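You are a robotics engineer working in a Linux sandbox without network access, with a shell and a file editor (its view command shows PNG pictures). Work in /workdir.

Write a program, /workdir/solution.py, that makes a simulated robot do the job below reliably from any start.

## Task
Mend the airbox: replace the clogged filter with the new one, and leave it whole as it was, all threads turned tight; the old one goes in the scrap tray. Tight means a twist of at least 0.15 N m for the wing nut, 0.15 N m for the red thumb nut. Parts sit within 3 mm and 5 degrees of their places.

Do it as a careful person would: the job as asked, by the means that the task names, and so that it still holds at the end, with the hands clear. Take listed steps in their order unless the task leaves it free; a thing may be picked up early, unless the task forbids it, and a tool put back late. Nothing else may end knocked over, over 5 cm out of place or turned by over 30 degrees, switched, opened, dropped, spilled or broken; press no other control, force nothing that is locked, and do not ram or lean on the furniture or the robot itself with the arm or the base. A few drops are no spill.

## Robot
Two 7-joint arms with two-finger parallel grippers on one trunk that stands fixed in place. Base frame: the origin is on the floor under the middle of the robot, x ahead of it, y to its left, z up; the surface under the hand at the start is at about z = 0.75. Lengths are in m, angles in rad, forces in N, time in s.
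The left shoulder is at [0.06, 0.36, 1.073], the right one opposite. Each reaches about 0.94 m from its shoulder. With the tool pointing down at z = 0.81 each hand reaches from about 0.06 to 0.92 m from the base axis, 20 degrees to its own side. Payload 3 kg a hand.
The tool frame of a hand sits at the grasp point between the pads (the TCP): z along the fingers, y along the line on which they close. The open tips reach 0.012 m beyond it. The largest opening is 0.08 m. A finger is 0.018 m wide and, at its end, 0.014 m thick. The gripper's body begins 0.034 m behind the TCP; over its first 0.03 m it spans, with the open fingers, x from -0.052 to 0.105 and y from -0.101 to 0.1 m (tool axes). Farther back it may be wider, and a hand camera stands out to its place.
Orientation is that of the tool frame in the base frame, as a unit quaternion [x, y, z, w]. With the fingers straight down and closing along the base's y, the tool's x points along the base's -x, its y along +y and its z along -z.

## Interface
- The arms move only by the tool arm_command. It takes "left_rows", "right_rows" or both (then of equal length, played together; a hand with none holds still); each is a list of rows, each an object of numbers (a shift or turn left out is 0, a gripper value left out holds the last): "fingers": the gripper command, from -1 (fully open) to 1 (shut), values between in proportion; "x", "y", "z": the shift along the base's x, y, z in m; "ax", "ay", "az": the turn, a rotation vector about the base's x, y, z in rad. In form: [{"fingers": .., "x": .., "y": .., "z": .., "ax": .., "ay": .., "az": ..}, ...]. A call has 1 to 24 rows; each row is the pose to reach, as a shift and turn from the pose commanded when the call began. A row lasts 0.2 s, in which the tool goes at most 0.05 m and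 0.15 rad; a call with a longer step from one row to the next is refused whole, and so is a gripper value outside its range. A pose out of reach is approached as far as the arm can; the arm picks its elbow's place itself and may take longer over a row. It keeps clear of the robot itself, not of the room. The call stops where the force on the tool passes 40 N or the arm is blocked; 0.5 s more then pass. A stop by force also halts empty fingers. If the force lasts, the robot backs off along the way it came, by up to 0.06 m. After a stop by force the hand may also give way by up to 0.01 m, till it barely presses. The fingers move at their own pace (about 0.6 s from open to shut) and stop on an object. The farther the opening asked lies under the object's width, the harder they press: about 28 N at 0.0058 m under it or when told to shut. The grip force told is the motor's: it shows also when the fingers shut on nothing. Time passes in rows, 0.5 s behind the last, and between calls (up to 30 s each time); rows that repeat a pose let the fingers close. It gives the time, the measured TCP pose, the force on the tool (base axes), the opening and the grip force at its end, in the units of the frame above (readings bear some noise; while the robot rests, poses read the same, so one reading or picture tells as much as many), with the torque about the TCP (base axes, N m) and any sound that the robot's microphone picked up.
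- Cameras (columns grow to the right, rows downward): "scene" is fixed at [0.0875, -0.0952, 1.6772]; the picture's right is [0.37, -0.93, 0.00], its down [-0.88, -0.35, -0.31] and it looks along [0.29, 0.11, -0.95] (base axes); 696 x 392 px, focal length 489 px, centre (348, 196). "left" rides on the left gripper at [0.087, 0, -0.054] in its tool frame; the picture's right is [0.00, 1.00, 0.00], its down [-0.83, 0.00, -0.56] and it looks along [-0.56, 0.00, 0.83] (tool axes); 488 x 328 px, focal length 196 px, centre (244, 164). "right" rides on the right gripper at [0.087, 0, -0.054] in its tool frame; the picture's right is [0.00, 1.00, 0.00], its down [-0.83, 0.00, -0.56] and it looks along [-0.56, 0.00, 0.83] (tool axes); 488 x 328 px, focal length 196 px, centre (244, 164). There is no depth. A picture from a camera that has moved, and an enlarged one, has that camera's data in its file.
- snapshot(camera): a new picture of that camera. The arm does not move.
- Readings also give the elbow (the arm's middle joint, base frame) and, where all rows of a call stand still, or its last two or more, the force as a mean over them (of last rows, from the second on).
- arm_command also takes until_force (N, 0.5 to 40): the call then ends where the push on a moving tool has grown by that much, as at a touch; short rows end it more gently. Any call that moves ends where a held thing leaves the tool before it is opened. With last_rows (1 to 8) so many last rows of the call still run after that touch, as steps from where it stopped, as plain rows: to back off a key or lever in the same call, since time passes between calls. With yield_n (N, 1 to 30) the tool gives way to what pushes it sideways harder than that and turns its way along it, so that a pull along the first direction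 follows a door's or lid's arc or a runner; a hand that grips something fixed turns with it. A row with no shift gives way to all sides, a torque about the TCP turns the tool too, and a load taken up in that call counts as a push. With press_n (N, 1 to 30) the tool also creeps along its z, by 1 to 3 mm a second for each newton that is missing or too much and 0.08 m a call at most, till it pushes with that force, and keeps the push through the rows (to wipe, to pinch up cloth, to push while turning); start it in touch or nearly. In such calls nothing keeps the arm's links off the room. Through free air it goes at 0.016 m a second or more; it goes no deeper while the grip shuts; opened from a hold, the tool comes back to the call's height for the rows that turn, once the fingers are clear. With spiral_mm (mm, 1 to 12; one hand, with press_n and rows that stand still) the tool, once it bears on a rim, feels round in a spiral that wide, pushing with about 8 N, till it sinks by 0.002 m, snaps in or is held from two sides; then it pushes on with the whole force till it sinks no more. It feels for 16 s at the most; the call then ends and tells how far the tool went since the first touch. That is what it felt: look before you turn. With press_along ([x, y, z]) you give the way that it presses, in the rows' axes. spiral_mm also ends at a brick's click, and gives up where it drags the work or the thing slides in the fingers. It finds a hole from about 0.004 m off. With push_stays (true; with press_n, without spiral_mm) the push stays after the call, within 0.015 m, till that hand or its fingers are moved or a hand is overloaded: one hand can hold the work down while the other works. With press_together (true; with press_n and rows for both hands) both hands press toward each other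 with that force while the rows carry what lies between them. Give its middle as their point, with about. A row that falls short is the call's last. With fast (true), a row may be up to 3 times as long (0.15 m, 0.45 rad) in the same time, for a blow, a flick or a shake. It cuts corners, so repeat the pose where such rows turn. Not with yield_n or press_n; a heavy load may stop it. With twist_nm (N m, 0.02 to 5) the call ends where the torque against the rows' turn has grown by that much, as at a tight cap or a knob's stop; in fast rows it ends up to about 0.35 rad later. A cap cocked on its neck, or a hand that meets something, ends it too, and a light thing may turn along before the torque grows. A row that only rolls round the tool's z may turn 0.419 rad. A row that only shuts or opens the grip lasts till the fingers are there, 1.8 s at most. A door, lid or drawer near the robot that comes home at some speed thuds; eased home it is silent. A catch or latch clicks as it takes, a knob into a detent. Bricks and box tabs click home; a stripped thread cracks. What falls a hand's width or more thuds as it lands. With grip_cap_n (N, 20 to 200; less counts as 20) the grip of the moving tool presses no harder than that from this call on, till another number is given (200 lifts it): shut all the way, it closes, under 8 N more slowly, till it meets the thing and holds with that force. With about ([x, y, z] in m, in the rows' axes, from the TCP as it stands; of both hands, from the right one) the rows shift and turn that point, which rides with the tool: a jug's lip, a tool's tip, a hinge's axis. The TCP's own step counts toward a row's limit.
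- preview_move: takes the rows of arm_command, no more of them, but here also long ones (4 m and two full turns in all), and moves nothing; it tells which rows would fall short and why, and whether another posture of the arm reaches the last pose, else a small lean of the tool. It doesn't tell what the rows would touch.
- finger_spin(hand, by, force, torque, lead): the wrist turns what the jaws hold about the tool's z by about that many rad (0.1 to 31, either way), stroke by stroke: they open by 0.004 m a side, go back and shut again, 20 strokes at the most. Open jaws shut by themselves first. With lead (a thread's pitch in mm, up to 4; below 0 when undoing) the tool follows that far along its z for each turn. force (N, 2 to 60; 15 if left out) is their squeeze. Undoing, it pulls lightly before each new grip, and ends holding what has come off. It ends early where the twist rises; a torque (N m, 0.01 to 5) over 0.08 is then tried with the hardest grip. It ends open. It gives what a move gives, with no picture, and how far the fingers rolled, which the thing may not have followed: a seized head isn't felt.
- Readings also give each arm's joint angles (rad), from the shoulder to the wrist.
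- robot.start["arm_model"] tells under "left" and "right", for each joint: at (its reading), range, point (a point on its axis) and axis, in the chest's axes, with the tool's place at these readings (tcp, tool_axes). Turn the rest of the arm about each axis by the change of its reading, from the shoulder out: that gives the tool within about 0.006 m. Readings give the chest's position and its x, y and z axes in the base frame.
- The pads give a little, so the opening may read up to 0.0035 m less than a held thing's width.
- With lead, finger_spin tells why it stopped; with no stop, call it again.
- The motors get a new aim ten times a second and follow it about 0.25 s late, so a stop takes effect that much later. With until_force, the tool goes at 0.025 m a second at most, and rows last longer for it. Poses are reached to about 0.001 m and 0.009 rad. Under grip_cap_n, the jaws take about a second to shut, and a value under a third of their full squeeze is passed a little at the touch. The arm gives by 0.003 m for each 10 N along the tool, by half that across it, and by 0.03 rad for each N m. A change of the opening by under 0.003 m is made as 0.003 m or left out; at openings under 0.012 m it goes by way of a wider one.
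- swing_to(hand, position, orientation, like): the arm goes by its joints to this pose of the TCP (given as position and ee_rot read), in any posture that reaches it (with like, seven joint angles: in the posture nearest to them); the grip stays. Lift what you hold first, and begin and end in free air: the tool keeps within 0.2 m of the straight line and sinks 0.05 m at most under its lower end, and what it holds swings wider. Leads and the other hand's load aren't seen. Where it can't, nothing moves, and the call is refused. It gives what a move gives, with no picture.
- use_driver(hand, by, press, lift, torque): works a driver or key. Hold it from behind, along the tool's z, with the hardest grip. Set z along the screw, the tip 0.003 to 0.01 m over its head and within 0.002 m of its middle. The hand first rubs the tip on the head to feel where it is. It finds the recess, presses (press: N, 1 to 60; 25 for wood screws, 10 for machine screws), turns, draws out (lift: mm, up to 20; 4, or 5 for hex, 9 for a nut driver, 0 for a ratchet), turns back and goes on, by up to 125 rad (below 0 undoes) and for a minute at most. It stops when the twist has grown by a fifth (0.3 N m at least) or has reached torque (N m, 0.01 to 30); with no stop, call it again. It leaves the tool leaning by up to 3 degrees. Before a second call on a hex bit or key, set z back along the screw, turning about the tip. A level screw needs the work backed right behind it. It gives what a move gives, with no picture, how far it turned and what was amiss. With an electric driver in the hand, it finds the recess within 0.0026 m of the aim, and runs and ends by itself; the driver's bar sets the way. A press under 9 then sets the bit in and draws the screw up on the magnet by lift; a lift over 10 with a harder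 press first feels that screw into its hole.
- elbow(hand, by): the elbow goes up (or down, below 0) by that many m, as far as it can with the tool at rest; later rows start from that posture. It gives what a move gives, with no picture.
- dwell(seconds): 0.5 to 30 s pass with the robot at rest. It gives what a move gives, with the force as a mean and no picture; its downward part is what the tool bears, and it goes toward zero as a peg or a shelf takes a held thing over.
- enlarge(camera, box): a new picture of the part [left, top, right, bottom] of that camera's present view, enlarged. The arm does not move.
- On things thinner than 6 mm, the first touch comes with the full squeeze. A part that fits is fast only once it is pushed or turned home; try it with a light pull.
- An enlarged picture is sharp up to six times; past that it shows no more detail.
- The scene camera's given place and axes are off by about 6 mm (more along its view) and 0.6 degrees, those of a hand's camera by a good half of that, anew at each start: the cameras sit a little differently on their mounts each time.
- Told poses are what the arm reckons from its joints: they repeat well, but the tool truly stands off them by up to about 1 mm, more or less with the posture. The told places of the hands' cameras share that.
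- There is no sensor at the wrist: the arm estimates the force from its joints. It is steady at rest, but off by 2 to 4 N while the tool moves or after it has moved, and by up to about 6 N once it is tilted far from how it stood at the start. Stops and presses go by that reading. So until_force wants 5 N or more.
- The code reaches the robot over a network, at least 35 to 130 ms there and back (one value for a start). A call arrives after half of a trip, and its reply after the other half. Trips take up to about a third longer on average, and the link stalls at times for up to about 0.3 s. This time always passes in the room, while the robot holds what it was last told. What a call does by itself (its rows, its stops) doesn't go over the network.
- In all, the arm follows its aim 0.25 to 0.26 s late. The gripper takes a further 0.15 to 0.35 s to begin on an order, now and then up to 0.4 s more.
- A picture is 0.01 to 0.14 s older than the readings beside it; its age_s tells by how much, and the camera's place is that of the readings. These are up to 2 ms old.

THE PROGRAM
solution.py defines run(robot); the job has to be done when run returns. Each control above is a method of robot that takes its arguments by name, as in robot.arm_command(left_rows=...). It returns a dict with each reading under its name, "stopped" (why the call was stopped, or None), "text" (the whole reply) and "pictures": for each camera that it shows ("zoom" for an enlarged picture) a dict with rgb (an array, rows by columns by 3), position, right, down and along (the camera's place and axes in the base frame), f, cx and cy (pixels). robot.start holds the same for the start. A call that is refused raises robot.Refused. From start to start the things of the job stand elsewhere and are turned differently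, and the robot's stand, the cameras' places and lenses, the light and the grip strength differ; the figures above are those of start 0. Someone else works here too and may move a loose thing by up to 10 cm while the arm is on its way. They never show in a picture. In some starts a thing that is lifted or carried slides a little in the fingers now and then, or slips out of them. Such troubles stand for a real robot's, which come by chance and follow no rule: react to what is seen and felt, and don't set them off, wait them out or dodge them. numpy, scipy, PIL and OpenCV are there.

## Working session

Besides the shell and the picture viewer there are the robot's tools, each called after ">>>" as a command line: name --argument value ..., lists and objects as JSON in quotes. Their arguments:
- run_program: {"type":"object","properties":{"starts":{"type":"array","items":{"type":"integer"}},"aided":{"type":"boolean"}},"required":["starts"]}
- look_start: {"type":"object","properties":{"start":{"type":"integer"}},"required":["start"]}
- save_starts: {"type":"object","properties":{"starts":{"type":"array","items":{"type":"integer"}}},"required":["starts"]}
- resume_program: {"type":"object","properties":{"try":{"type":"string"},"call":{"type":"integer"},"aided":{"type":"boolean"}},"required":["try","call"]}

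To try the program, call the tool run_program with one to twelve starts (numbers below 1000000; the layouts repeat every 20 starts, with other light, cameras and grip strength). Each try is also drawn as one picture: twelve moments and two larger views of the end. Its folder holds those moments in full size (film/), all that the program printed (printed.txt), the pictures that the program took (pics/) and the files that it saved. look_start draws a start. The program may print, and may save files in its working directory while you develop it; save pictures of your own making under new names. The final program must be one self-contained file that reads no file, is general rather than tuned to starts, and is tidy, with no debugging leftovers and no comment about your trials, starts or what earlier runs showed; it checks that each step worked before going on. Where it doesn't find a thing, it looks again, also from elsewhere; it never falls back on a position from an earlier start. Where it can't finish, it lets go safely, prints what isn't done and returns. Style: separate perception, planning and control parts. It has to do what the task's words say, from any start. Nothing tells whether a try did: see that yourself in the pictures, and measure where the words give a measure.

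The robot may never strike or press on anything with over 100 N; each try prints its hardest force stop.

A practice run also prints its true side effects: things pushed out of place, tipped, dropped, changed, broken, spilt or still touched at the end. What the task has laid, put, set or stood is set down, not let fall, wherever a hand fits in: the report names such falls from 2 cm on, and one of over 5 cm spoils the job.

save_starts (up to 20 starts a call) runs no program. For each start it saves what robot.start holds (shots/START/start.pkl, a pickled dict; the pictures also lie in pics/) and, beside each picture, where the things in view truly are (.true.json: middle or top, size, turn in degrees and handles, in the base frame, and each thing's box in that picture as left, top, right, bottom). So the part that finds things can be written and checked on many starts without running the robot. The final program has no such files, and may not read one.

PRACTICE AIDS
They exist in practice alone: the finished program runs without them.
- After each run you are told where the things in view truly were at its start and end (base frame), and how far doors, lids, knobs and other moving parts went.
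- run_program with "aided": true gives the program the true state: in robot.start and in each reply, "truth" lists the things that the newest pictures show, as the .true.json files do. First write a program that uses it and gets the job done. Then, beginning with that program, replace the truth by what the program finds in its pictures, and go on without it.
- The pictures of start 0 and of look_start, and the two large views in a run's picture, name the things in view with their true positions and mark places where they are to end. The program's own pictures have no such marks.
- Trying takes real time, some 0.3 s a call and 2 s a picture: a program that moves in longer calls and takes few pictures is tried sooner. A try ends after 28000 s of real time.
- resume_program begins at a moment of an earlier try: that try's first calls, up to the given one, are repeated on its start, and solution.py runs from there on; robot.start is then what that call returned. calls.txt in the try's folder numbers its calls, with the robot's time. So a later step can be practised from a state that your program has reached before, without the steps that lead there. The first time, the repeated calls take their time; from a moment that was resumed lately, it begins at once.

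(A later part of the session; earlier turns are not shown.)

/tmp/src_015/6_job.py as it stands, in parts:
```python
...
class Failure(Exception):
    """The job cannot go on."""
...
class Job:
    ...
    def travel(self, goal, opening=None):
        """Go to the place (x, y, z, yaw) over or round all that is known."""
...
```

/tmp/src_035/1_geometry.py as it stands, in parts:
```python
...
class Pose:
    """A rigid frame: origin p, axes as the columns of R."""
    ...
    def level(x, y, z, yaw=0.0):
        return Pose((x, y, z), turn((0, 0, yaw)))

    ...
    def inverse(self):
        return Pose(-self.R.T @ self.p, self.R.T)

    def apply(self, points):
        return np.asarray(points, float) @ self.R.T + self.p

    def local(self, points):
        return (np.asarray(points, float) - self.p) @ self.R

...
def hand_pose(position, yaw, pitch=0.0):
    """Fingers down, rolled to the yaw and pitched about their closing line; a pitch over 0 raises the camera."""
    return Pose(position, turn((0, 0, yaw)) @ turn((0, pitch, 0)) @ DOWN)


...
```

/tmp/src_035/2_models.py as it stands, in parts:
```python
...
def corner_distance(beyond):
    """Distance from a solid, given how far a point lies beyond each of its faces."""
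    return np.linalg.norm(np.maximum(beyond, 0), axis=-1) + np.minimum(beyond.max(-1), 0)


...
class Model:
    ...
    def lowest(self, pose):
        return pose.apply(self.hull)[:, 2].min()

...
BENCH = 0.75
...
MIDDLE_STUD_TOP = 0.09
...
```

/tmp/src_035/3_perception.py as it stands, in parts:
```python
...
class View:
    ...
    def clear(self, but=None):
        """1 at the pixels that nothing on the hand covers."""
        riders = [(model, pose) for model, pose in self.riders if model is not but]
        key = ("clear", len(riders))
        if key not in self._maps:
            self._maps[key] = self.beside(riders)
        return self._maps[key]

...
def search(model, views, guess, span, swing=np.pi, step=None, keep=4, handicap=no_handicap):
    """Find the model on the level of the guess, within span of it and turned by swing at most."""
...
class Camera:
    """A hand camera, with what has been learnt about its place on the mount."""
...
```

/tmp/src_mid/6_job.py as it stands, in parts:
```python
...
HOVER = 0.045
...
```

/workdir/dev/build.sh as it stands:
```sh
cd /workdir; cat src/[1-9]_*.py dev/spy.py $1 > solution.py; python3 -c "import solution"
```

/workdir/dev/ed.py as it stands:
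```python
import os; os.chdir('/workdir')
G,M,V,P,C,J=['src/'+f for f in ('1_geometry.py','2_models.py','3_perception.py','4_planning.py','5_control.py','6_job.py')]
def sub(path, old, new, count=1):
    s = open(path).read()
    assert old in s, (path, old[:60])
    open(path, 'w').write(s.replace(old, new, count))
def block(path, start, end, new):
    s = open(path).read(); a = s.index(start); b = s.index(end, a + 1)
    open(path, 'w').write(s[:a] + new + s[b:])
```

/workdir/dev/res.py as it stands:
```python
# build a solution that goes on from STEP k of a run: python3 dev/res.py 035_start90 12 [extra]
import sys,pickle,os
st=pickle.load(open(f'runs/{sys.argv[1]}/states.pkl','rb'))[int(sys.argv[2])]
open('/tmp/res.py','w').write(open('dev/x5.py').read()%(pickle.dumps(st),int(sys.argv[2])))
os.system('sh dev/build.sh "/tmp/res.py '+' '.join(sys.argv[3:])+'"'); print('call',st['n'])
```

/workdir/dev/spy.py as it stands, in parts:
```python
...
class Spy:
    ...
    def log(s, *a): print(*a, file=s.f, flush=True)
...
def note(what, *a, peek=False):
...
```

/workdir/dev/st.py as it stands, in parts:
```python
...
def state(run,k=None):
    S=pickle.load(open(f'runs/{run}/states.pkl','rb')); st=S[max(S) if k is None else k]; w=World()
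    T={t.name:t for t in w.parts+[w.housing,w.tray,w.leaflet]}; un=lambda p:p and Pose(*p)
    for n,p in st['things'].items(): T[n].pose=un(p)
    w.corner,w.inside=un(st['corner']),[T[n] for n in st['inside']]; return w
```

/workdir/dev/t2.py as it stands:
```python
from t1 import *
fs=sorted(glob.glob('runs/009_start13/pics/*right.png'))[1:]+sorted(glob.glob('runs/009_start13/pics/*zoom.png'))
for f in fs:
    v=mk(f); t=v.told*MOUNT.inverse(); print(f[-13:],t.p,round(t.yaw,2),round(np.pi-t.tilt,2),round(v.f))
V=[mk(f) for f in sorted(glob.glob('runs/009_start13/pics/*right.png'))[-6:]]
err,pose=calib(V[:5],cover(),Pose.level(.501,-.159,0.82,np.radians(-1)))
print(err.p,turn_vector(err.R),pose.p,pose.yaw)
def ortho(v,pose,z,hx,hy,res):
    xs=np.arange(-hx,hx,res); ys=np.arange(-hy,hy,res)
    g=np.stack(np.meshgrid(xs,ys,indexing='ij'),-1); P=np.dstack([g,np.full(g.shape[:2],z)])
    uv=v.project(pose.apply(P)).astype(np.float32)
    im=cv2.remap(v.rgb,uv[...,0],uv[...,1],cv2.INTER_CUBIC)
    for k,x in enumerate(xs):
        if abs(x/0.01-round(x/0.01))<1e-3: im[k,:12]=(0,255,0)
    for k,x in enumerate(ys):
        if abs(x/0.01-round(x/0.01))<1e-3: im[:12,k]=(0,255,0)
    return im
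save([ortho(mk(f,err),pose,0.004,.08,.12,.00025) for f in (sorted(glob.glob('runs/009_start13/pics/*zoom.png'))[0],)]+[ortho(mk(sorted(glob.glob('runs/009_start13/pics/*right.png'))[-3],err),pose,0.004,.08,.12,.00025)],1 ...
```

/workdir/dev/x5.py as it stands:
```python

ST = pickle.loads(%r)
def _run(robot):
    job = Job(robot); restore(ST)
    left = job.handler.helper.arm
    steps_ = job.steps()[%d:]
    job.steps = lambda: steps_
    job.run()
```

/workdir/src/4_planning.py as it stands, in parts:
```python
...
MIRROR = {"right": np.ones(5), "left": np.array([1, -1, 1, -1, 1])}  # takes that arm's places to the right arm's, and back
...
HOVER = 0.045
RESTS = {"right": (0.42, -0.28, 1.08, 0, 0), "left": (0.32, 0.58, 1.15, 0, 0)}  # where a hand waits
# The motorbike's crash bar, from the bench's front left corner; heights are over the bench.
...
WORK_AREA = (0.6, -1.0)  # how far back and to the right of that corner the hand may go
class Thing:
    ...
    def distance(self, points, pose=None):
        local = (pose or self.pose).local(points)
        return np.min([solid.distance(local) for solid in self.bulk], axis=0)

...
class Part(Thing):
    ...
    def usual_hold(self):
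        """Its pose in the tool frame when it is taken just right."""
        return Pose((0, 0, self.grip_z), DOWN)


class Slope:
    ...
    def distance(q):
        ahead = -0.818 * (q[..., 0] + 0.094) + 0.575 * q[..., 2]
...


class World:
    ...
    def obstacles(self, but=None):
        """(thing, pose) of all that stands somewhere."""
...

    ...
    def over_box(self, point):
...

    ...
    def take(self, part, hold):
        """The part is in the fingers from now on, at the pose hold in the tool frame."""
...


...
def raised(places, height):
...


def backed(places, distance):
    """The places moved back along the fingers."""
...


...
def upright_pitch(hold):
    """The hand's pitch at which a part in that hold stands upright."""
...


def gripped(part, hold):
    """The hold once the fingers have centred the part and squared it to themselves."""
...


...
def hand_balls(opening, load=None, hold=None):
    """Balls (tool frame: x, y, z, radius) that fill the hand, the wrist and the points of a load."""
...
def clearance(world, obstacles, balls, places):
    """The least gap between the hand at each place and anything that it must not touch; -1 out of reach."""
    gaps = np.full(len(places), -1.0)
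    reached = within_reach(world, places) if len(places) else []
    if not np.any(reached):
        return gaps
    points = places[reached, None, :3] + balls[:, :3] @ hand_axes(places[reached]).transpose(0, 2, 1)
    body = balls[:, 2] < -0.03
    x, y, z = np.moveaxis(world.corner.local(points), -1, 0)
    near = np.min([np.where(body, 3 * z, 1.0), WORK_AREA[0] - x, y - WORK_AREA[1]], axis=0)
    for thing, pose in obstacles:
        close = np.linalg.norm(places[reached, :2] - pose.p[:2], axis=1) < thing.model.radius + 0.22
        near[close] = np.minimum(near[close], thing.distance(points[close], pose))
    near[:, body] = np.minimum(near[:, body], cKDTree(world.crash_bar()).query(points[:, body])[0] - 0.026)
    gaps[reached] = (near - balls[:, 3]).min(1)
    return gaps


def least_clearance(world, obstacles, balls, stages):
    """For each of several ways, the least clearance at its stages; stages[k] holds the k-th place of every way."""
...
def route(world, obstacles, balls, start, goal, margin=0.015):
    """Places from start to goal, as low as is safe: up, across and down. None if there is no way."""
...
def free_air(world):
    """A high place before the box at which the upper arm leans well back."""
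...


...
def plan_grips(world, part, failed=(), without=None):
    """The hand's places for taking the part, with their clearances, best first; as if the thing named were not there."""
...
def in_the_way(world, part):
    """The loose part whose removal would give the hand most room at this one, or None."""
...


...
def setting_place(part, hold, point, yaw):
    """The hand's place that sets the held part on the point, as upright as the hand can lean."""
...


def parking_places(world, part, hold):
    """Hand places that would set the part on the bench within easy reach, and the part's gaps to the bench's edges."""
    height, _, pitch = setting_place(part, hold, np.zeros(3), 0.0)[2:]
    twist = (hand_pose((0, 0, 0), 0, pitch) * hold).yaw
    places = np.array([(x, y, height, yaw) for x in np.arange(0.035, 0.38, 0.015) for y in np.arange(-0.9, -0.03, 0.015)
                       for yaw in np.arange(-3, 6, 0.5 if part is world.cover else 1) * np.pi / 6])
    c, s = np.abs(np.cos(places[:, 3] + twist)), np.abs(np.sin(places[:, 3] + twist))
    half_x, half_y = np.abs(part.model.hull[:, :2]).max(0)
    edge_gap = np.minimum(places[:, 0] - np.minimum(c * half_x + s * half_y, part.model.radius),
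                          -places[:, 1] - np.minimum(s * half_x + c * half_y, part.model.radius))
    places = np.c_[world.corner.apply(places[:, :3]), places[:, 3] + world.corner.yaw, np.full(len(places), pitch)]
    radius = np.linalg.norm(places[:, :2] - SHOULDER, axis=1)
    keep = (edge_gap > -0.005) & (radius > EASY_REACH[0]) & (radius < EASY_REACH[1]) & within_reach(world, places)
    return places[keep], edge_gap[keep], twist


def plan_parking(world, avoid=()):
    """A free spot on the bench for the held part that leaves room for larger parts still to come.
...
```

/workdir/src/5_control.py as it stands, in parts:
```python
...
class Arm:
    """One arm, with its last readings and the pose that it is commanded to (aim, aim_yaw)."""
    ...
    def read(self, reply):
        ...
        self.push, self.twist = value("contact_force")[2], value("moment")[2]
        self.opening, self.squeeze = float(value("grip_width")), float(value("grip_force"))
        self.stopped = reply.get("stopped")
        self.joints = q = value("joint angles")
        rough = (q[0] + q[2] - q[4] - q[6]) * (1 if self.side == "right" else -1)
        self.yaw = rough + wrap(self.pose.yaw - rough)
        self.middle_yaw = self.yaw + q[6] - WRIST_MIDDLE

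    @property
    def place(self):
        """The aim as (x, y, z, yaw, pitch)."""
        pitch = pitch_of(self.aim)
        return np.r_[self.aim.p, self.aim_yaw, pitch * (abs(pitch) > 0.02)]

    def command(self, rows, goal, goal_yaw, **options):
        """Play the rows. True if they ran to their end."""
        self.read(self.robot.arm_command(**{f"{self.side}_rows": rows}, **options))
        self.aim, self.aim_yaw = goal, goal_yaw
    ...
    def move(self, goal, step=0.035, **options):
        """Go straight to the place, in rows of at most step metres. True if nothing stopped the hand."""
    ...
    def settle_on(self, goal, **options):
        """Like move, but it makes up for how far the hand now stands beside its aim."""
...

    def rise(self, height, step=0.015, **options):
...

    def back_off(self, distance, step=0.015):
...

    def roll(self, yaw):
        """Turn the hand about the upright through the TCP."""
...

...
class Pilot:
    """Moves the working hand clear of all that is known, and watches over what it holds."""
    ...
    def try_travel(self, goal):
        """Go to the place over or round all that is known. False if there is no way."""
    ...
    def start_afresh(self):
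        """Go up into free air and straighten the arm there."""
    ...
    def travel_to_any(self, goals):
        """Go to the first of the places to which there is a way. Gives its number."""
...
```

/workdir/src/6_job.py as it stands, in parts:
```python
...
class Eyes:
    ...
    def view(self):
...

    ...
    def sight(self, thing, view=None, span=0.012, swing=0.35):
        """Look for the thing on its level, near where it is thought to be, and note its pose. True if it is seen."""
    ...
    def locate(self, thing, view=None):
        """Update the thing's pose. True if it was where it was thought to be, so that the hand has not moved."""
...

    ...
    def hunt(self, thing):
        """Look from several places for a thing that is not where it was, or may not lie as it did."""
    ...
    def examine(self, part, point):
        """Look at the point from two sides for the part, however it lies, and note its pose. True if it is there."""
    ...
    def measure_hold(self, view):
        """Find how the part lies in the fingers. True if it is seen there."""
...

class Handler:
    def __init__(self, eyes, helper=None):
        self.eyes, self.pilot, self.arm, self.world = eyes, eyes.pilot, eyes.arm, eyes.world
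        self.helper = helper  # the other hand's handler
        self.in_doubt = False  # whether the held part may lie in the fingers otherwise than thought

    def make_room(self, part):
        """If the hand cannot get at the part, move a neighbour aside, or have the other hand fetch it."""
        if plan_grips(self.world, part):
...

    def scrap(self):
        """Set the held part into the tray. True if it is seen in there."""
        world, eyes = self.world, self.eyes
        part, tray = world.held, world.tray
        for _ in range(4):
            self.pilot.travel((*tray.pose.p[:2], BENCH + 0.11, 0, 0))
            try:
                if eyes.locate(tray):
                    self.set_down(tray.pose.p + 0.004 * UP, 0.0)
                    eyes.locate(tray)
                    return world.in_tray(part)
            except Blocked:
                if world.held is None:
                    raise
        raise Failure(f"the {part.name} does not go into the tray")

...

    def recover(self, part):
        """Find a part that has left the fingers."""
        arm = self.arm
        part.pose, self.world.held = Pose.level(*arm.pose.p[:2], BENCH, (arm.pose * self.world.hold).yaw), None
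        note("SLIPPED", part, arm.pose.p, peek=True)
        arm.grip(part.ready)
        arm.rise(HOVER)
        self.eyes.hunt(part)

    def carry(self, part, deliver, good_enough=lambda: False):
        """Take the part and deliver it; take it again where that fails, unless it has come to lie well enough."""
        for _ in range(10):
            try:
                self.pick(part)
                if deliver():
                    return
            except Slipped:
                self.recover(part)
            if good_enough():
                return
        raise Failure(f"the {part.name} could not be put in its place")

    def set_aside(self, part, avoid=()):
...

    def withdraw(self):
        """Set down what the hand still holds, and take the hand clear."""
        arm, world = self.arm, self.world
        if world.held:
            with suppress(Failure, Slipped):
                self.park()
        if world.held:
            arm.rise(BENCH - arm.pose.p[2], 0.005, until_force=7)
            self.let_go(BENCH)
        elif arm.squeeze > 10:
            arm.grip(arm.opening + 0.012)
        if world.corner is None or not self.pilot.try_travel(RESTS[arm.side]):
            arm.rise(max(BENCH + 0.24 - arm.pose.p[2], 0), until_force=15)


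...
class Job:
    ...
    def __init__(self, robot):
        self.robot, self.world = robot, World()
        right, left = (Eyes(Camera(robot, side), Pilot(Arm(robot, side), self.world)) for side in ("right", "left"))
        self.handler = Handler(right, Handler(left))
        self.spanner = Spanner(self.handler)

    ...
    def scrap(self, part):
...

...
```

```bash
cd /workdir && python3 - <<'E'
import sys; sys.path.insert(0,'dev')
from ed import *
block(J,'class Handler:','    def scrap(self):','''class Hand:
    """Takes parts from where they were last seen, and sets them down by feel."""

    def __init__(self, pilot):
        self.pilot, self.arm, self.world = pilot, pilot.arm, pilot.world
        self.in_doubt = False  # whether the held part may lie in the fingers otherwise than thought

    def hover_over(self, part, failed=()):
        """Bring the hand to a little short of the best grip that it can get to. Gives that grip."""
        grips = [place for place, _ in plan_grips(self.world, part, failed)[:8]]
        if not grips:
            raise Failure(f"the {part.name} lies where the hand cannot get at it")
        return grips[self.pilot.travel_to_any([backed(grip, HOVER) for grip in grips])]

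    def close_in(self, grip):
        """Go on to the grip with the fingers ready. True if the hand got there; else it has gone back."""
        arm = self.arm
        if arm.roll(grip[3]) and arm.move(backed(grip, 0.022), step=0.005, until_force=8):
            arm.settle_on(grip, step=0.004, until_force=8)
        if np.linalg.norm(arm.pose.p - grip[:3]) < 0.003:
            return True
        arm.move(backed(grip, HOVER))
        return False

    def grasp(self, part):
        """Grip the part and lift it clear. True if it is in the fingers; else the hand has gone back."""
        arm, world = self.arm, self.world
        arm.grip(part.width + 0.009 if part.spread else 0.0)
        if not self.pilot.grips(part):
            arm.grip(part.ready)
            arm.back_off(HOVER)
            return False
        under_studs = BENCH + MIDDLE_STUD_TOP - part.model.lowest(part.pose)
        lift = max(0.025, (under_studs + 0.012) * world.over_box(part.pose.p))
        self.in_doubt = part.pose.tilt > 0.15 or abs(arm.opening - part.width) > 0.0035
        world.take(part, gripped(part, arm.pose.inverse() * part.pose))
        self.pilot.checked(arm.back_off(lift, step=0.012))
        return True

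    def let_go(self, level):
        """Open the fingers and rise. The part is taken to stand upright on the level, where it was left."""
        arm, world = self.arm, self.world
        part, pose = world.held, arm.pose * world.hold
        part.pose, world.held = Pose.level(*pose.p[:2], level, pose.yaw), None
        arm.grip(0.008 if part.spread else part.ready)
        arm.rise(HOVER)

    def gap_over(self, level):
        return self.world.held.model.lowest(self.arm.pose * self.world.hold) - level

    def press_down(self, level):
        """Lower the held part until it bears. Gives how far it then is over the level."""
        arm, checked = self.arm, self.pilot.checked
        if self.gap_over(level) < 0.006 or checked(arm.rise(0.004 - self.gap_over(level), 0.005, until_force=7)):
            checked(arm.rise(-0.0045 - self.gap_over(level), 0.0013, until_force=6))
        return self.gap_over(level)

    def set_down(self, point, yaw, tolerance=0.004):
        """Set the held part down on the point. True if it bore at just that height."""
        arm, world = self.arm, self.world
        self.pilot.travel(raised(setting_place(world.held, world.hold, point, yaw), 0.035))
        gap = self.press_down(point[2])
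        if gap > tolerance:
            self.pilot.checked(arm.rise(0.01))
            gap = self.press_down(point[2])
        note("down", world.held, gap, arm.place.round(3).tolist(), (arm.pose * world.hold).tilt)
        if gap > tolerance:
            self.pilot.checked(arm.rise(HOVER))
            raise Blocked
        self.let_go(point[2])
        return gap < 0.004

    def park(self, avoid=()):
        """Set the held part down on a free spot. True if it stands there."""
        part, tried = self.world.held, []
        while len(tried) < 4 and (spot := plan_parking(self.world, [*avoid, *tried])):
            try:
                return self.set_down(*spot, tolerance=0.004 + 0.007 * len(tried))
            except Blocked:
                if self.world.held is None:
                    raise
                tried.append((spot[0], 0.07))
        raise Failure(f"there is no room to put the {part.name} down")

    def withdraw(self):
        """Set down what the hand still holds, and take the hand clear."""
        arm, world = self.arm, self.world
        if world.held:
            with suppress(Failure, Slipped):
                self.park()
        if world.held:
            arm.rise(BENCH - arm.pose.p[2], 0.005, until_force=7)
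            self.let_go(BENCH)
        elif arm.squeeze > 10:
            arm.grip(arm.opening + 0.012)
        if world.corner is None or not self.pilot.try_travel(RESTS[arm.side]):
            arm.rise(max(BENCH + 0.24 - arm.pose.p[2], 0), until_force=15)

    def fetch(self, part, other):
        """Bring the part to where the other arm, which waits meanwhile, gets at it."""
        self.world.side = self.arm.side
        try:
            self.arm.grip(part.ready)
            if self.close_in(self.hover_over(part)) and self.grasp(part):
                self.park([(other.pose.p, 0.33)])
        except Slipped:
            self.let_go(BENCH)
        finally:
            self.withdraw()
            self.world.side = other.side


class Handler(Hand):
    """The working hand, which looks before and after all that it does. Its helper is the other hand."""

    def __init__(self, eyes, helper):
        super().__init__(eyes.pilot)
        self.eyes, self.helper = eyes, helper

    def make_room(self, part):
        """While the hand cannot get at the part, move a neighbour aside or have the helper fetch it."""
        for _ in range(3):
            if plan_grips(self.world, part):
                return
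            if other := in_the_way(self.world, part):
                note("MAKE ROOM", other)
                self.set_aside(other, [(part.middle, 0.11 + other.model.radius)])
            else:
                note("MAKE ROOM helper")
                self.pilot.travel(RESTS[self.arm.side])
                self.helper.fetch(part, self.arm)
                self.eyes.hunt(part)

    def reach_for(self, part, failed, roll=0.0):
        """Find the part and bring the open fingers round it. Gives the grip; those that do not work are added to the failed."""
        arm, eyes, hunted = self.arm, self.eyes, bool(failed)
        for _ in range(6):
            self.make_room(part)
            if abs(arm.opening - part.ready) > 0.003:
                arm.grip(part.ready)
            if arm.askew:
                self.pilot.start_afresh()
            self.hover_over(part, failed)
            if part.pose.tilt > 0.05 or eyes.sight(part) or hunted:
                grip = self.hover_over(part, failed) + (0, 0, 0, roll, 0)
                note("grip", part, grip.round(3).tolist())
                if self.close_in(grip):
                    return grip
                failed.append(grip)
            eyes.hunt(part)
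            hunted = True
        raise Failure(f"the hand did not get round the {part.name}")

    def pick(self, part):
        failed = []
        for _ in range(4):
            grip = self.reach_for(part, failed)
            if self.grasp(part):
                return
            failed.append(grip)
            self.eyes.hunt(part)
        raise Failure(f"the {part.name} could not be gripped")

    def set_down(self, point, yaw, tolerance=0.004):
        """Set the held part down on the point, and see how it lies. True if it stands there as it was set."""
        world, eyes = self.world, self.eyes
        part = world.held
        self.pilot.travel(raised(setting_place(part, world.hold, point, yaw), HOVER))
        sure = eyes.measure_hold(eyes.view()) and not self.in_doubt and abs(upright_pitch(world.hold)) < 0.3
        if super().set_down(point, yaw, tolerance) and sure:
            return eyes.locate(part)
        if not eyes.examine(part, part.middle):
            eyes.hunt(part)
        return False

''')
block(J,'    def recover(self, part):','    def carry','')
sub(J,'''                self.recover(part)
''','''                note("SLIPPED", part, self.arm.pose.p, peek=True)
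                self.let_go(BENCH)
                self.eyes.hunt(part)
''')
s=open(J).read(); a=s.index('    def withdraw(self):',s.index('class Handler')); b=s.index('\n\n# ----',a)
open(J,'w').write(s[:a].rstrip('\n')+'\n'+s[b:])
sub(J,'''        right, left = (Eyes(Camera(robot, side), Pilot(Arm(robot, side), self.world)) for side in ("right", "left"))
        self.handler = Handler(right, Handler(left))
''','''        right, left = (Pilot(Arm(robot, side), self.world) for side in ("right", "left"))
        self.handler = Handler(Eyes(Camera(robot, "right"), right), Hand(left))
''')
E
diff <(sed -n '/def reach_for/,/def pick/p' /tmp/src_035/6_job.py) <(sed -n '/def reach_for/,/def pick/p' src/6_job.py); sed -n '/    def carry/,/^class Spanner/p' src/6_job.py; python3 dev/res.py 035_start90 12
```

```text
2c2
<         """Find the part and bring the open fingers round it. Grips that do not work are added to those that failed."""
---
>         """Find the part and bring the open fingers round it. Gives the grip; those that do not work are added to the failed."""
12,19c12,16
<                 goal = self.hover_over(part, failed) + (0, 0, 0, roll, 0)
<                 note("grip", part, goal.round(3).tolist())
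<                 if arm.roll(goal[3]) and arm.move(backed(goal, 0.022), step=0.005, until_force=8):
<                     arm.settle_on(goal, step=0.004, until_force=8)
<                 if np.linalg.norm(arm.pose.p - goal[:3]) < 0.003:
<                     return
<                 failed.append(goal)
<                 arm.move(backed(goal, HOVER))
---
>                 grip = self.hover_over(part, failed) + (0, 0, 0, roll, 0)
>                 note("grip", part, grip.round(3).tolist())
>                 if self.close_in(grip):
>                     return grip
>                 failed.append(grip)
    def carry(self, part, deliver, good_enough=lambda: False):
        """Take the part and deliver it; take it again where that fails, unless it has come to lie well enough."""
        for _ in range(10):
            try:
                self.pick(part)
                if deliver():
                    return
            except Slipped:
                note("SLIPPED", part, self.arm.pose.p, peek=True)
                self.let_go(BENCH)
                self.eyes.hunt(part)
            if good_enough():
                return
        raise Failure(f"the {part.name} could not be put in its place")

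    def set_aside(self, part, avoid=()):
        world = self.world
        self.carry(part, partial(self.park, avoid), lambda: not avoid and part not in world.inside and stands_free(world, part))


# ----------------------------------------------------------------------------
# Threads
# ----------------------------------------------------------------------------

PITCH = 0.001 / (2 * np.pi)  # metres that a nut travels for each radian
LOOSE = 0.0062  # how high a nut lies over its seat when it is off the thread
SEATED = 0.0035  # the most that a seated nut may seem to stand over its seat
TIGHT = 0.15


class Spanner:
call 608
```

>>> resume_program --try "035_start90" --call 606 --aided true

```text
start 90: the program ran to its end; ended at 1126 s after 84 calls; force stops 0; side effects: none; picture: runs/037_start90/film.png
truly, at the start (base frame, m): air filter housing middle [0.374, -0.01, 0.795], turned -98.0 degrees; new filter middle [0.393, -0.202, 0.779], turned 155.0 degrees; housing cover middle [0.36, -0.009, 0.836], turned -98.0 degrees; red thumb nut middle [0.371, 0.071, 0.833], turned -98.0 degrees; red thumb nut middle [0.35, -0.088, 0.833], turned -98.0 degrees; scrap tray top [0.43, 0.308, 0.754], turned -99.0 degrees; airbox leaflet middle [0.616, -0.027, 0.883], turned -91.0 degrees; scrap tray middle [0.43, 0.308, 0.765], turned -99.0 degrees
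truly, at the end (base frame, m): air filter housing middle [0.377, -0.011, 0.795], turned -99.0 degrees; housing cover middle [0.363, -0.009, 0.836], turned -99.0 degrees; red thumb nut middle [0.385, -0.274, 0.759], turned 128.0 degrees; clogged filter middle [0.429, 0.308, 0.783], turned -90.0 degrees; airbox leaflet middle [0.616, -0.027, 0.883], turned -91.0 degrees
Stopped: there is no room to put the left thumb nut down. Not done: fit the left thumb nut.
cpu 8
```

```bash
cd /workdir && sed -n '/MAKE ROOM/,$p' runs/037_start90/log.txt | grep -v "^  File\|^    " | cut -c1-190 | awk 'NR>12' | head -60
```

```text
  c34 t1056 n0  p[0.5752, 0.2336, 1.1504] y-1.32 F[-2.3, 3.4, 0.9] Mz-0.01 w0.0359 g0.0 q-0.2,-0.3  
  c35 t1058 n0  p[0.5763, 0.2339, 1.0812] y-1.32 F[-2.5, 1.5, -0.1] Mz0.16 w0.0359 g0.1 q-0.1,-0.3  
  c36 t1059 n0  p[0.5753, 0.2333, 1.012] y-1.32 F[-2.1, 2.6, 1.3] Mz0.11 w0.0359 g0.1 q-0.0,-0.3  
  c37 t1060 n0  p[0.5761, 0.2338, 0.9424] y-1.32 F[-2.1, 2.2, 4.0] Mz0.05 w0.0359 g0.2 q0.1,-0.3  
  c38 t1061 n0  p[0.5757, 0.2334, 0.8735] y-1.32 F[-3.6, 1.7, 3.5] Mz0.25 w0.0359 g0.1 q0.3,-0.2  
  c39 t1063 n0  p[0.5764, 0.2336, 0.8044] y-1.32 F[-1.8, 4.3, -0.1] Mz0.04 w0.0359 g0.0 q0.4,-0.2  
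  c40 t1064 n0  p[0.5763, 0.2337, 0.8045] y-1.32 F[-1.5, 4.2, -0.2] Mz0.04 w0.0359 g0.1 q0.4,-0.2  
  c41 t1065 n0 {'until_force': 8} p[0.5789, 0.2209, 0.7851] y-1.32 F[-1.7, 1.9, 1.7] Mz0.23 w0.0359 g0.1 q0.5,-0.1  
  c42 t1067 n0 {'until_force': 8} p[0.5826, 0.2102, 0.7663] y-1.32 F[-2.2, 2.1, 1.3] Mz0.19 w0.0359 g0.1 q0.6,-0.1  
  c43 t1068 n0  p[0.5825, 0.2102, 0.7664] y-1.32 F[-2.4, 2.1, 1.4] Mz0.17 w0.023 g42.6 q0.6,-0.1  
  c44 t1070 n0  p[0.5794, 0.2238, 0.7867] y-1.32 F[-1.9, 0.9, 0.9] Mz0.09 w0.023 g42.1 q0.5,-0.1  
  c45 t1072 n0  p[0.5792, 0.2241, 0.8597] y-1.32 F[-2.0, 2.7, 0.9] Mz0.12 w0.023 g41.8 q0.3,-0.2  
  c46 t1074 n0  p[0.5789, 0.2244, 0.9323] y-1.32 F[-2.8, 2.0, -0.1] Mz0.11 w0.023 g42.3 q0.1,-0.2  
  c47 t1075 n0  p[0.5791, 0.2242, 1.0055] y-1.32 F[-1.7, 0.9, 1.1] Mz0.08 w0.023 g41.7 q-0.0,-0.2  
  c48 t1076 n0  p[0.5879, 0.1491, 1.0056] y-1.29 F[-3.9, 1.2, 2.4] Mz0.33 w0.023 g42.2 q0.0,-0.1  
  c49 t1077 n0  p[0.5964, 0.0738, 1.0056] y-1.26 F[-1.9, 1.9, -0.4] Mz0.07 w0.023 g41.6 q0.1,-0.1  
  c50 t1079 n0  p[0.6043, -0.0016, 1.0056] y-1.22 F[-2.0, 3.7, 1.8] Mz0.06 w0.023 g41.5 q0.2,-0.1  
  c51 t1081 n0  p[0.6135, -0.0749, 1.0062] y-1.18 F[-4.0, 4.4, 3.0] Mz0.17 w0.023 g42.0 q0.4,-0.1  
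  c52 t1082 n0  p[0.5561, -0.1245, 1.0053] y-1.16 F[-1.7, 2.8, 3.3] Mz0.01 w0.023 g42.1 q0.3,-0.1  
  c53 t1083 n0  p[0.4992, -0.1734, 1.0053] y-1.12 F[-2.4, 2.9, 2.0] Mz0.06 w0.023 g41.4 q0.3,-0.1  
  c54 t1085 n0  p[0.4597, -0.2079, 1.0065] y-1.10 F[7.5, 14.0, -0.7] Mz-0.67 w0.023 g42.1 q0.3,-0.1  
  c55 t1087 n0  p[0.4416, -0.1823, 1.0047] y-0.88 F[0.3, 9.8, -1.8] Mz-0.22 w0.023 g41.8 q0.5,-1.1  
  c56 t1088 n0 {'hand': 'left', 'by': 0.3} p[0.4416, -0.1824, 1.0044] y-0.88 F[1.0, 9.6, -3.9] Mz-0.28 w0.023 g42.2 q0.3,-0.7  
  c57 t1090 n0  p[0.4278, -0.1583, 1.0081] y-0.66 F[-1.5, 2.2, 1.1] Mz-0.02 w0.023 g42.0 q0.3,-0.9  
  c58 t1092 n0 {'hand': 'left', 'by': 0.3} p[0.428, -0.1579, 1.0078] y-0.66 F[-1.9, 2.0, -0.2] Mz0.0 w0.023 g41.9 q0.2,-0.6  
  c59 t1093 n0  p[0.4136, -0.1286, 1.0056] y-0.44 F[0.2, 0.7, 0.6] Mz-0.04 w0.023 g41.9 q0.2,-0.7  
  c60 t1094 n0  p[0.3988, -0.1011, 1.0061] y-0.22 F[0.1, 1.1, 1.6] Mz-0.09 w0.023 g42.0 q0.1,-0.7  
  c61 t1095 n0  p[0.3841, -0.0747, 1.0061] y0.01 F[0.5, 2.8, 1.1] Mz0.08 w0.023 g43.0 q0.1,-0.7  
  c62 t1097 n0  p[0.308, 0.0587, 1.0057] y0.00 F[-1.2, 1.2, 1.1] Mz0.09 w0.023 g41.6 q-0.5,-0.6  
  c63 t1098 n0 {'hand': 'left', 'by': 0.3} p[0.3083, 0.0586, 1.0058] y0.00 F[-0.3, 1.2, 0.4] Mz0.08 w0.023 g42.1 q-0.4,-0.4  
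  c64 t1099 n0  p[0.3082, 0.0585, 0.9898] y0.00 F[-1.8, 1.1, -0.8] Mz0.07 w0.023 g41.5 q-0.4,-0.4  
  c65 t1100 n0 {'hand': 'left', 'by': 0.3} p[0.3081, 0.0585, 0.9899] y0.00 F[-1.8, 1.0, -0.8] Mz0.07 w0.023 g41.4 q-0.4,-0.4  
  c66 t1102 n0 {'hand': 'left', 'position': [0.308302397857675, 0.0592577196034304, 0.99], 'like': [0.8806204521188193, 0.0, 0.0, 2.674, 0.0, 0.846, 0.8806204521188193], 'orientation': [0.0,
straightened c66 [ 0.85 -0.36  0.03  2.68  0.01  0.82  0.87]
  c67 t1103 n0  p[0.3237, -0.0079, 0.9899] y-0.21 F[-0.4, 1.3, 0.7] Mz-0.06 w0.0227 g42.1 q-0.2,0.1  
  c68 t1104 n0  p[0.339, -0.074, 0.9901] y-0.42 F[-3.4, 1.2, -0.3] Mz0.02 w0.0227 g41.6 q-0.1,0.1  
  c69 t1106 n0  p[0.3544, -0.1401, 0.9903] y-0.63 F[-2.0, 1.4, 0.1] Mz-0.03 w0.0227 g42.3 q0.1,0.2  
  c70 t1107 n0  p[0.3701, -0.207, 0.9905] y-0.84 F[-2.1, 4.6, 1.9] Mz-0.03 w0.0227 g41.9 q0.2,0.2  
  c71 t1108 n0  p[0.3839, -0.2725, 0.987] y-1.04 F[-6.4, 5.6, -5.7] Mz0.34 w0.0227 g42.0 q0.4,0.2  
  c72 t1110 n0  p[0.3863, -0.2733, 0.9279] y-1.05 F[-2.1, 3.0, 2.7] Mz0.05 w0.0227 g41.8 q0.5,0.1  
  c73 t1111 n0  p[0.3845, -0.2731, 0.8635] y-1.05 F[-2.3, 2.6, 1.2] Mz0.14 w0.023 g41.4 q0.7,-0.0  
  c74 t1112 n0  p[0.3848, -0.273, 0.8015] y-1.05 F[-2.0, 1.4, 1.0] Mz0.08 w0.0227 g42.2 q0.8,-0.1  
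  c75 t1114 n0 {'until_force': 7} p[0.3852, -0.2729, 0.7707] y-1.05 F[-2.7, 2.1, 1.8] Mz0.19 w0.023 g41.6 q0.9,-0.1  
  c76 t1116 n0 {'until_force': 6} p[0.385, -0.273, 0.7665] y-1.05 F[-3.1, 2.0, 1.5] Mz0.17 w0.0227 g42.1 q0.9,-0.1 STOP row 7 (left hand): force on tool changed by as much as was a 
down c76 left thumb nut 0.0000 [0.385, -0.273, 0.766, -1.05, -0.578] 0.0082
  c77 t1118 n0  p[0.385, -0.273, 0.7664] y-1.05 F[-3.1, 1.9, 1.2] Mz0.17 w0.0359 g0.3 q0.9,-0.1  
  c78 t1119 n0  p[0.3851, -0.2725, 0.8113] y-1.05 F[-3.1, 2.1, 2.4] Mz0.11 w0.0359 g0.1 q0.8,-0.1  
  c79 t1120 n0  p[0.3852, -0.2729, 0.8784] y-1.05 F[-1.8, -0.2, 1.9] Mz0.15 w0.0359 g0.0 q0.6,0.1  
  c80 t1122 n0  p[0.3847, -0.2722, 0.9461] y-1.05 F[-1.7, 3.2, 1.9] Mz0.09 w0.0359 g0.0 q0.5,0.2  
  c81 t1123 n0  p[0.3829, -0.2739, 0.9996] y-1.05 F[-4.9, -3.3, -25.7] Mz0.11 w0.0359 g0.0 q0.4,0.3  
  c82 t1124 n0  p[0.383, -0.2741, 1.0045] y-1.05 F[-3.2, -4.8, -31.7] Mz0.03 w0.0359 g0.1 q0.4,0.3  
  c83 t1125 n0  p[0.383, -0.2741, 1.0045] y-1.04 F[-3.2, -5.0, -31.7] Mz0.03 w0.0359 g0.1 q0.4,0.3  
  c84 t1126 n0 {'until_force': 15} p[0.383, -0.2741, 1.0045] y-1.04 F[-3.3, -5.1, -31.8] Mz0.03 w0.0359 g0.0 q0.4,0.3  
TROUBLE c84 Traceback (most recent call last):
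<run_path>.Failure: there is no room to put the left thumb nut down
```

View /workdir/runs/037_start90/film.png

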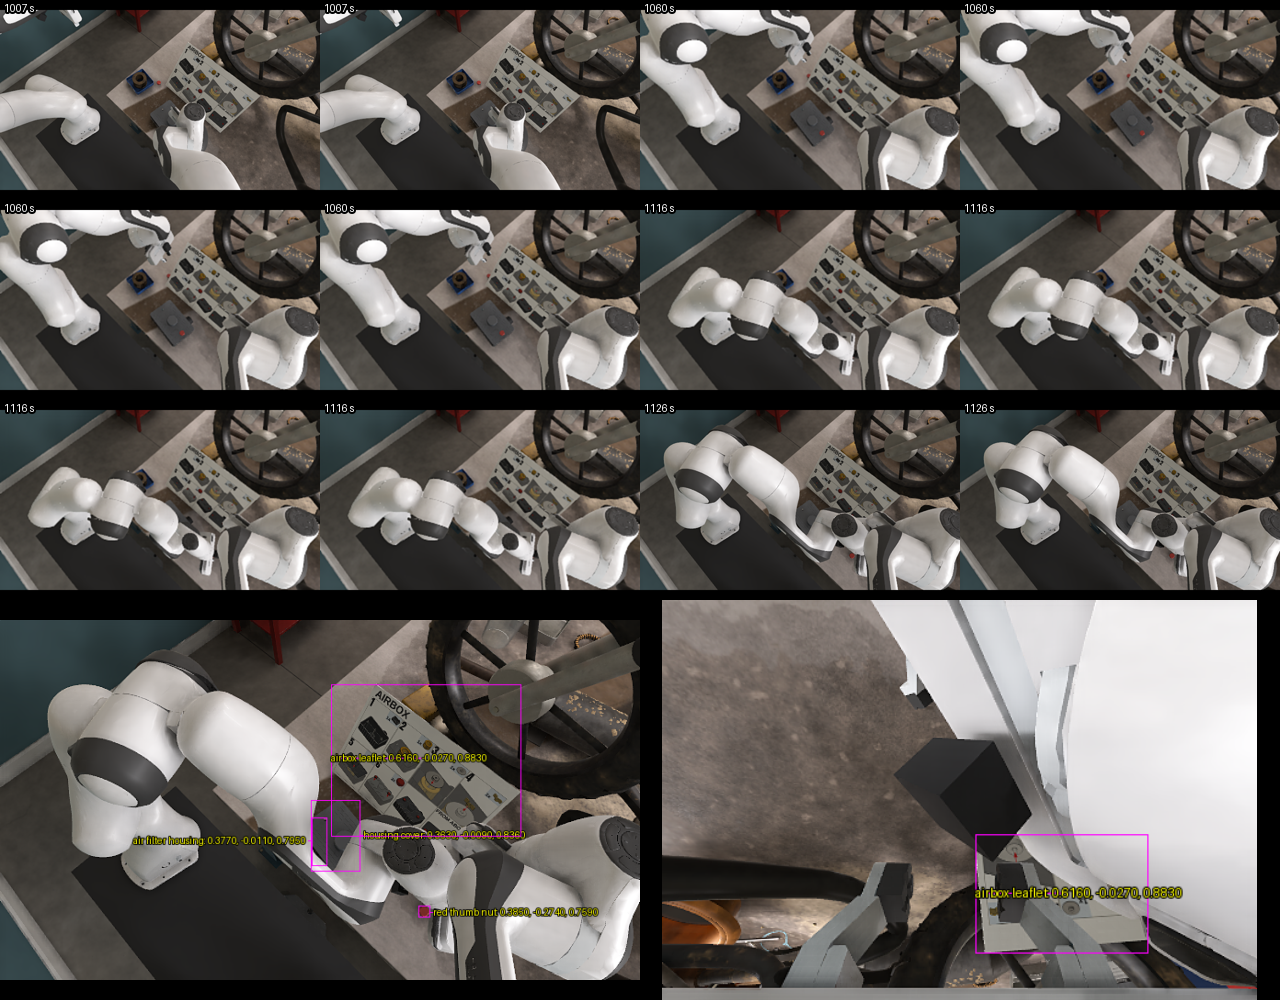

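```bash
cd /workdir && python3 - <<'E'
import sys; sys.path.insert(0,'dev')
from ed import *
sub(P,'"right": (0.42, -0.28, 1.08, 0, 0)','"right": (0.45, -0.3, 1.24, 0, 0)')
sub(P,'''    @property
    def box(self):''','''    def from_waiting_hand(self, points):
        """The distance of the points from the other arm's hand and wrist."""
        x, y, z = np.moveaxis(points - RESTS["left" if self.side == "right" else "right"][:3], -1, 0)
        return corner_distance(np.stack([np.hypot(x, y) - 0.13, -0.025 - z], -1))

    @property
    def box(self):''')
sub(P,'WORK_AREA[0] - x, y - WORK_AREA[1]], axis=0)','WORK_AREA[0] - x, y - WORK_AREA[1], world.from_waiting_hand(points)], axis=0)')
block(J,'    def fetch(self, part, other):','class Handler','''    def fetch(self, part):
        """Bring the part to where the other hand, which waits meanwhile, gets at it."""
        other, self.world.side = self.world.side, self.arm.side
        try:
            self.arm.grip(part.ready)
            if self.close_in(self.hover_over(part)) and self.grasp(part):
                self.park()
        except Slipped:
            self.let_go(BENCH)
        finally:
            self.withdraw()
            self.world.side = other


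''')
sub(J,'self.helper.fetch(part, self.arm)','self.helper.fetch(part)')
E
grep -n -A4 "^def corner_distance" src/2_models.py; cat > /tmp/t.py <<'E'
import sys; sys.path.insert(0,'/workdir/dev')
from st import *
w=state('035_start90',12); n=w.thumb_nuts[1]; n.pose=Pose.level(.582,.21,.75); w.side='left'
for g,gap in plan_grips(w,n)[:4]: print(g,gap)
g=plan_grips(w,n)[0][0]; w.take(n,gripped(n,hand_pose(g[:3],*g[3:]).inverse()*n.pose)); t=time.time(); print(plan_parking(w),time.time()-t)
E
python3 /tmp/t.py; python3 dev/res.py 035_start90 12
```

```text
33:def corner_distance(beyond):
34-    """Distance from a solid, given how far a point lies beyond each of its faces."""
35-    return np.linalg.norm(np.maximum(beyond, 0), axis=-1) + np.minimum(beyond.max(-1), 0)
36-
37-
[ 0.582  0.21   0.766 -1.309 -0.58 ] 0.008214570459861716
[ 0.582  0.21   0.766 -1.047 -0.4  ] 0.00186752461900197
[0.582 0.21  0.766 1.309 0.88 ] 0.008554204026351521
[ 0.582  0.21   0.766 -1.047 -0.58 ] 0.0027797776379734143
None 0.18823695182800293
call 608
```

>>> resume_program --try "035_start90" --call 606 --aided true

```text
start 90: the program ran to its end; ended at 1100 s after 65 calls; force stops 0; side effects: none; picture: runs/038_start90/film.png
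truly, at the start (base frame, m): air filter housing middle [0.374, -0.01, 0.795], turned -98.0 degrees; new filter middle [0.393, -0.202, 0.779], turned 155.0 degrees; housing cover middle [0.36, -0.009, 0.836], turned -98.0 degrees; red thumb nut middle [0.371, 0.071, 0.833], turned -98.0 degrees; red thumb nut middle [0.35, -0.088, 0.833], turned -98.0 degrees; scrap tray top [0.43, 0.308, 0.754], turned -99.0 degrees; airbox leaflet middle [0.616, -0.027, 0.883], turned -91.0 degrees; scrap tray middle [0.43, 0.308, 0.765], turned -99.0 degrees
truly, at the end (base frame, m): air filter housing middle [0.377, -0.011, 0.795], turned -99.0 degrees; housing cover middle [0.363, -0.009, 0.836], turned -99.0 degrees; red thumb nut middle [0.58, 0.223, 0.759], turned 111.0 degrees; red thumb nut middle [0.35, -0.087, 0.833], turned 103.0 degrees; clogged filter middle [0.429, 0.308, 0.783], turned -90.0 degrees
Stopped: there is no room to put the left thumb nut down. Not done: fit the left thumb nut.
cpu 7
```

```bash
cd /workdir && cat >> /tmp/t.py <<'E'
part,hold=n,w.hold
places,eg,tw=parking_places(w,part,hold); print(len(places))
balls=hand_balls(part.ready,part,hold); ob=w.obstacles()
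spots=np.c_[places[:,:2],np.full(len(places),BENCH+.002)]
room=np.min([t.distance(spots,p) for t,p in ob],0); k=(room>.018)&(np.abs(w.tray.pose.local(spots)).max(1)>.06); places=places[k]; print(len(places))
gap=least_clearance(w,ob,balls,[raised(places,h) for h in (.002,.055,.11)]); ok=places[gap>.006]; print(len(ok), ok.min(0), ok.max(0))
print(clearance(w,ob,balls,free_air(w)[None]), free_air(w))
for p in ok[::len(ok)//25]: print(p, route(w,ob,balls,free_air(w),raised(p,HOVER)) is not None)
E
python3 /tmp/t.py
```

```text
[ 0.582  0.21   0.766 -1.309 -0.58 ] 0.008214570459861716
[ 0.582  0.21   0.766 -1.047 -0.4  ] 0.00186752461900197
[0.582 0.21  0.766 1.309 0.88 ] 0.008554204026351521
[ 0.582  0.21   0.766 -1.047 -0.58 ] 0.0027797776379734143
None 0.1713099479675293
1334
777
83 [ 0.356 -0.453  0.766 -1.571 -0.58 ] [ 0.491  0.147  0.766  0.    -0.58 ]
[0.132] [0.308 0.059 0.99  0.    0.   ]
[ 0.356  0.147  0.766 -1.571 -0.58 ] False
[ 0.386 -0.273  0.766 -1.047 -0.58 ] False
[ 0.386 -0.258  0.766 -0.524 -0.58 ] True
[ 0.401 -0.408  0.766 -0.524 -0.58 ] False
[ 0.401 -0.363  0.766 -0.524 -0.58 ] False
[ 0.401 -0.333  0.766 -0.524 -0.58 ] False
[ 0.401 -0.303  0.766 -1.571 -0.58 ] False
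[ 0.401 -0.288  0.766 -1.571 -0.58 ] False
[ 0.401 -0.273  0.766 -1.571 -0.58 ] False
[ 0.401 -0.258  0.766 -1.047 -0.58 ] False
[ 0.416 -0.423  0.766 -0.524 -0.58 ] False
[ 0.416 -0.378  0.766 -0.524 -0.58 ] False
[ 0.416 -0.333  0.766 -0.524 -0.58 ] False
[ 0.416 -0.303  0.766 -1.047 -0.58 ] False
[ 0.416 -0.288  0.766 -1.047 -0.58 ] False
[ 0.416 -0.273  0.766 -1.047 -0.58 ] False
[ 0.416 -0.258  0.766 -0.524 -0.58 ] False
[ 0.431 -0.318  0.766 -0.524 -0.58 ] False
[ 0.431 -0.288  0.766 -1.571 -0.58 ] False
[ 0.431 -0.273  0.766 -1.571 -0.58 ] False
[ 0.431 -0.258  0.766 -1.047 -0.58 ] False
[ 0.446 -0.288  0.766 -1.047 -0.58 ] False
[ 0.446 -0.273  0.766 -0.524 -0.58 ] False
[ 0.446 -0.243  0.766 -0.524 -0.58 ] False
[ 0.461 -0.273  0.766 -1.047 -0.58 ] False
[ 0.461 -0.258  0.766 -0.524 -0.58 ] False
[ 0.476 -0.258  0.766 -0.524 -0.58 ] False
[ 0.491 -0.243  0.766 -0.524 -0.58 ] False
```

```bash
cd /workdir && python3 - <<'E'
import sys; sys.path.insert(0,'dev')
from ed import *
block(J,'    def fetch(self, part):','class Handler','''    def fetch(self, part):
        """Bring the part to where the other hand, which waits meanwhile, gets at it."""
        world = self.world
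        other, world.side = world.side, self.arm.side
        try:
            self.arm.grip(part.ready)
            if self.close_in(self.hover_over(part)) and self.grasp(part):
                if part in world.nuts:  # laid down as it is held: an upright hand needs least room
                    world.hold = part.usual_hold()
                self.park()
        except Slipped:
            self.let_go(BENCH)
        finally:
            self.withdraw()
            world.side = other


''')
sub(P,'''    places = np.c_[world.corner.apply(places[:, :3]), places[:, 3] + world.corner.yaw''','''    places = np.c_[world.corner.apply(places[:, :3]), places[:, 3] + world.corner.yaw''')
sub(P,'''for yaw in np.arange(-3, 6, 0.5 if part is world.cover else 1) * np.pi / 6])''','''for yaw in np.arange(-3, 6, 0.5 if part is world.cover else 1) * np.pi / 6 * MIRROR[world.side][3]])''')
E
head -4 /tmp/t.py > /tmp/t2.py; echo "w.hold=n.usual_hold(); print(plan_parking(w))" >> /tmp/t2.py;  python3 /tmp/t.py 2>&1 | head -5 | tail -1; sed -n 1,4p /tmp/t.py > /tmp/t2.py; sed -n 5p /tmp/t.py >> /tmp/t2.py; echo "w.hold=n.usual_hold(); print(plan_parking(w))" >> /tmp/t2.py; python3 /tmp/t2.py | tail -1;  python3 dev/res.py 035_start90 12
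```

```text
None 0.2688937187194824
(array([0.341, 0.192, 0.75 ]), np.float64(-1.5707963267948966))
call 608
```

>>> resume_program --try "035_start90" --call 606 --aided true

```text
start 90: the program ran to its end; ended at 1294 s after 197 calls; force stops 0; side effects: none; picture: runs/039_start90/film.png
truly, at the start (base frame, m): air filter housing middle [0.374, -0.01, 0.795], turned -98.0 degrees; new filter middle [0.393, -0.202, 0.779], turned 155.0 degrees; housing cover middle [0.36, -0.009, 0.836], turned -98.0 degrees; red thumb nut middle [0.371, 0.071, 0.833], turned -98.0 degrees; red thumb nut middle [0.35, -0.088, 0.833], turned -98.0 degrees; scrap tray top [0.43, 0.308, 0.754], turned -99.0 degrees; airbox leaflet middle [0.616, -0.027, 0.883], turned -91.0 degrees; scrap tray middle [0.43, 0.308, 0.765], turned -99.0 degrees
truly, at the end (base frame, m): air filter housing middle [0.37, -0.01, 0.795], turned -105.0 degrees; housing cover middle [0.357, -0.007, 0.836], turned -105.0 degrees; red thumb nut middle [0.377, 0.071, 0.833], turned 13.0 degrees; red thumb nut middle [0.336, -0.084, 0.833], turned 98.0 degrees; clogged filter middle [0.429, 0.308, 0.783], turned -90.0 degrees; scrap tray top [0.43, 0.308, 0.754], turned -99.0 degrees
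The left thumb nut bears 0.32 N m.
The airbox is mended.
cpu 17
```

```bash
cd /workdir && cp -r src /tmp/src_039 && python3 dev/sum.py 039; grep -v "^  c\|^step" runs/039_start90/log.txt | cut -c1-150 | sed -n '6,22p'; python3 - <<'E'
import re
m=0
for l in open('/workdir/runs/039_start90/log.txt'):
    f=re.search(r' F\[(.*?)\]',l)
    if f:
        v=sum(float(x)**2 for x in f[1].split(','))**.5
        if v>12: print(l[:130].rstrip())
E
```

```text
start90 low:ltc5=0.03 H:ltc5 cl1 exc22(0.79 e1 t0/0) MAKE ROOM helper c22 S H:ltc65 cl1 exc81(0.78 e1 t0/0) lt=0.32 | step 12
MAKE ROOM helper c22
straightened c28 [ 0.86 -0.36 -0.01  2.68  0.    0.82  0.86]
down c57 left thumb nut 0.0013 [0.34, 0.192, 0.767, -1.576, -0.0] 0.0045
HUNT c65 left thumb nut
clues c71 left thumb nut [[0.342, 0.203, 0.759]] T([0.34, 0.202, 0.759], 97.0, 0) H([0.377, -0.011], -99.0)
examined c81 left thumb nut at[0.3407, 0.2024, 0.7497] yaw-0.9 err[ 0.68  0.43 -0.25] tyaw187.0 tilt0 0.0081 [0.3406, 0.2026, 0.7607] 0.7846
sight c87 left thumb nut at[0.3404, 0.2023, 0.75] yaw-0.9 err[0.35 0.28 0.  ] tyaw187.0 tilt0 0.7651
grip c87 left thumb nut [0.34, 0.202, 0.766, 0.77, 0.0]
sight c97 cover at[0.3637, -0.0085, 0.82] yaw-9.0 err[0.65 0.54 0.  ] tyaw-9.0 tilt0 0.7368
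hold c98 left thumb nut at[0.3772, 0.0716, 0.8609] yaw-9.3 err[ 0.26  0.56 -0.13] tyaw134.0 tilt0 0.7768 p[-0.49 -0.16 15.73] r[ 0.    0.09 -0.  ]
stud c99 [0.28 0.18 0.  ] 0.8096
fit c104 left thumb nut 0.0001 [ 0.16 -0.18]
rise c111 left thumb nut at[0.3773, 0.071, 0.8295] yaw-9.3 err[ 0.32 -0.   -0.52] tyaw134.0 tilt0 0.7501 0.0055
sight c116 left thumb nut at[0.3771, 0.0709, 0.8295] yaw-9.3 err[ 0.13 -0.14 -0.52] tyaw134.0 tilt0 0.7855
grip c116 left thumb nut [0.377, 0.071, 0.845, -0.156, 0.0]
spun c128 left thumb nut [-0.08, -0.04, -0.1, -0.1, -0.08, -0.07, -0.11, -0.1, -0.12] 1.4000
done c176 left thumb nut 0.3225 T([0.377, 0.071, 0.833], 13.0, 0) H([0.371, -0.01], -105.0)
```

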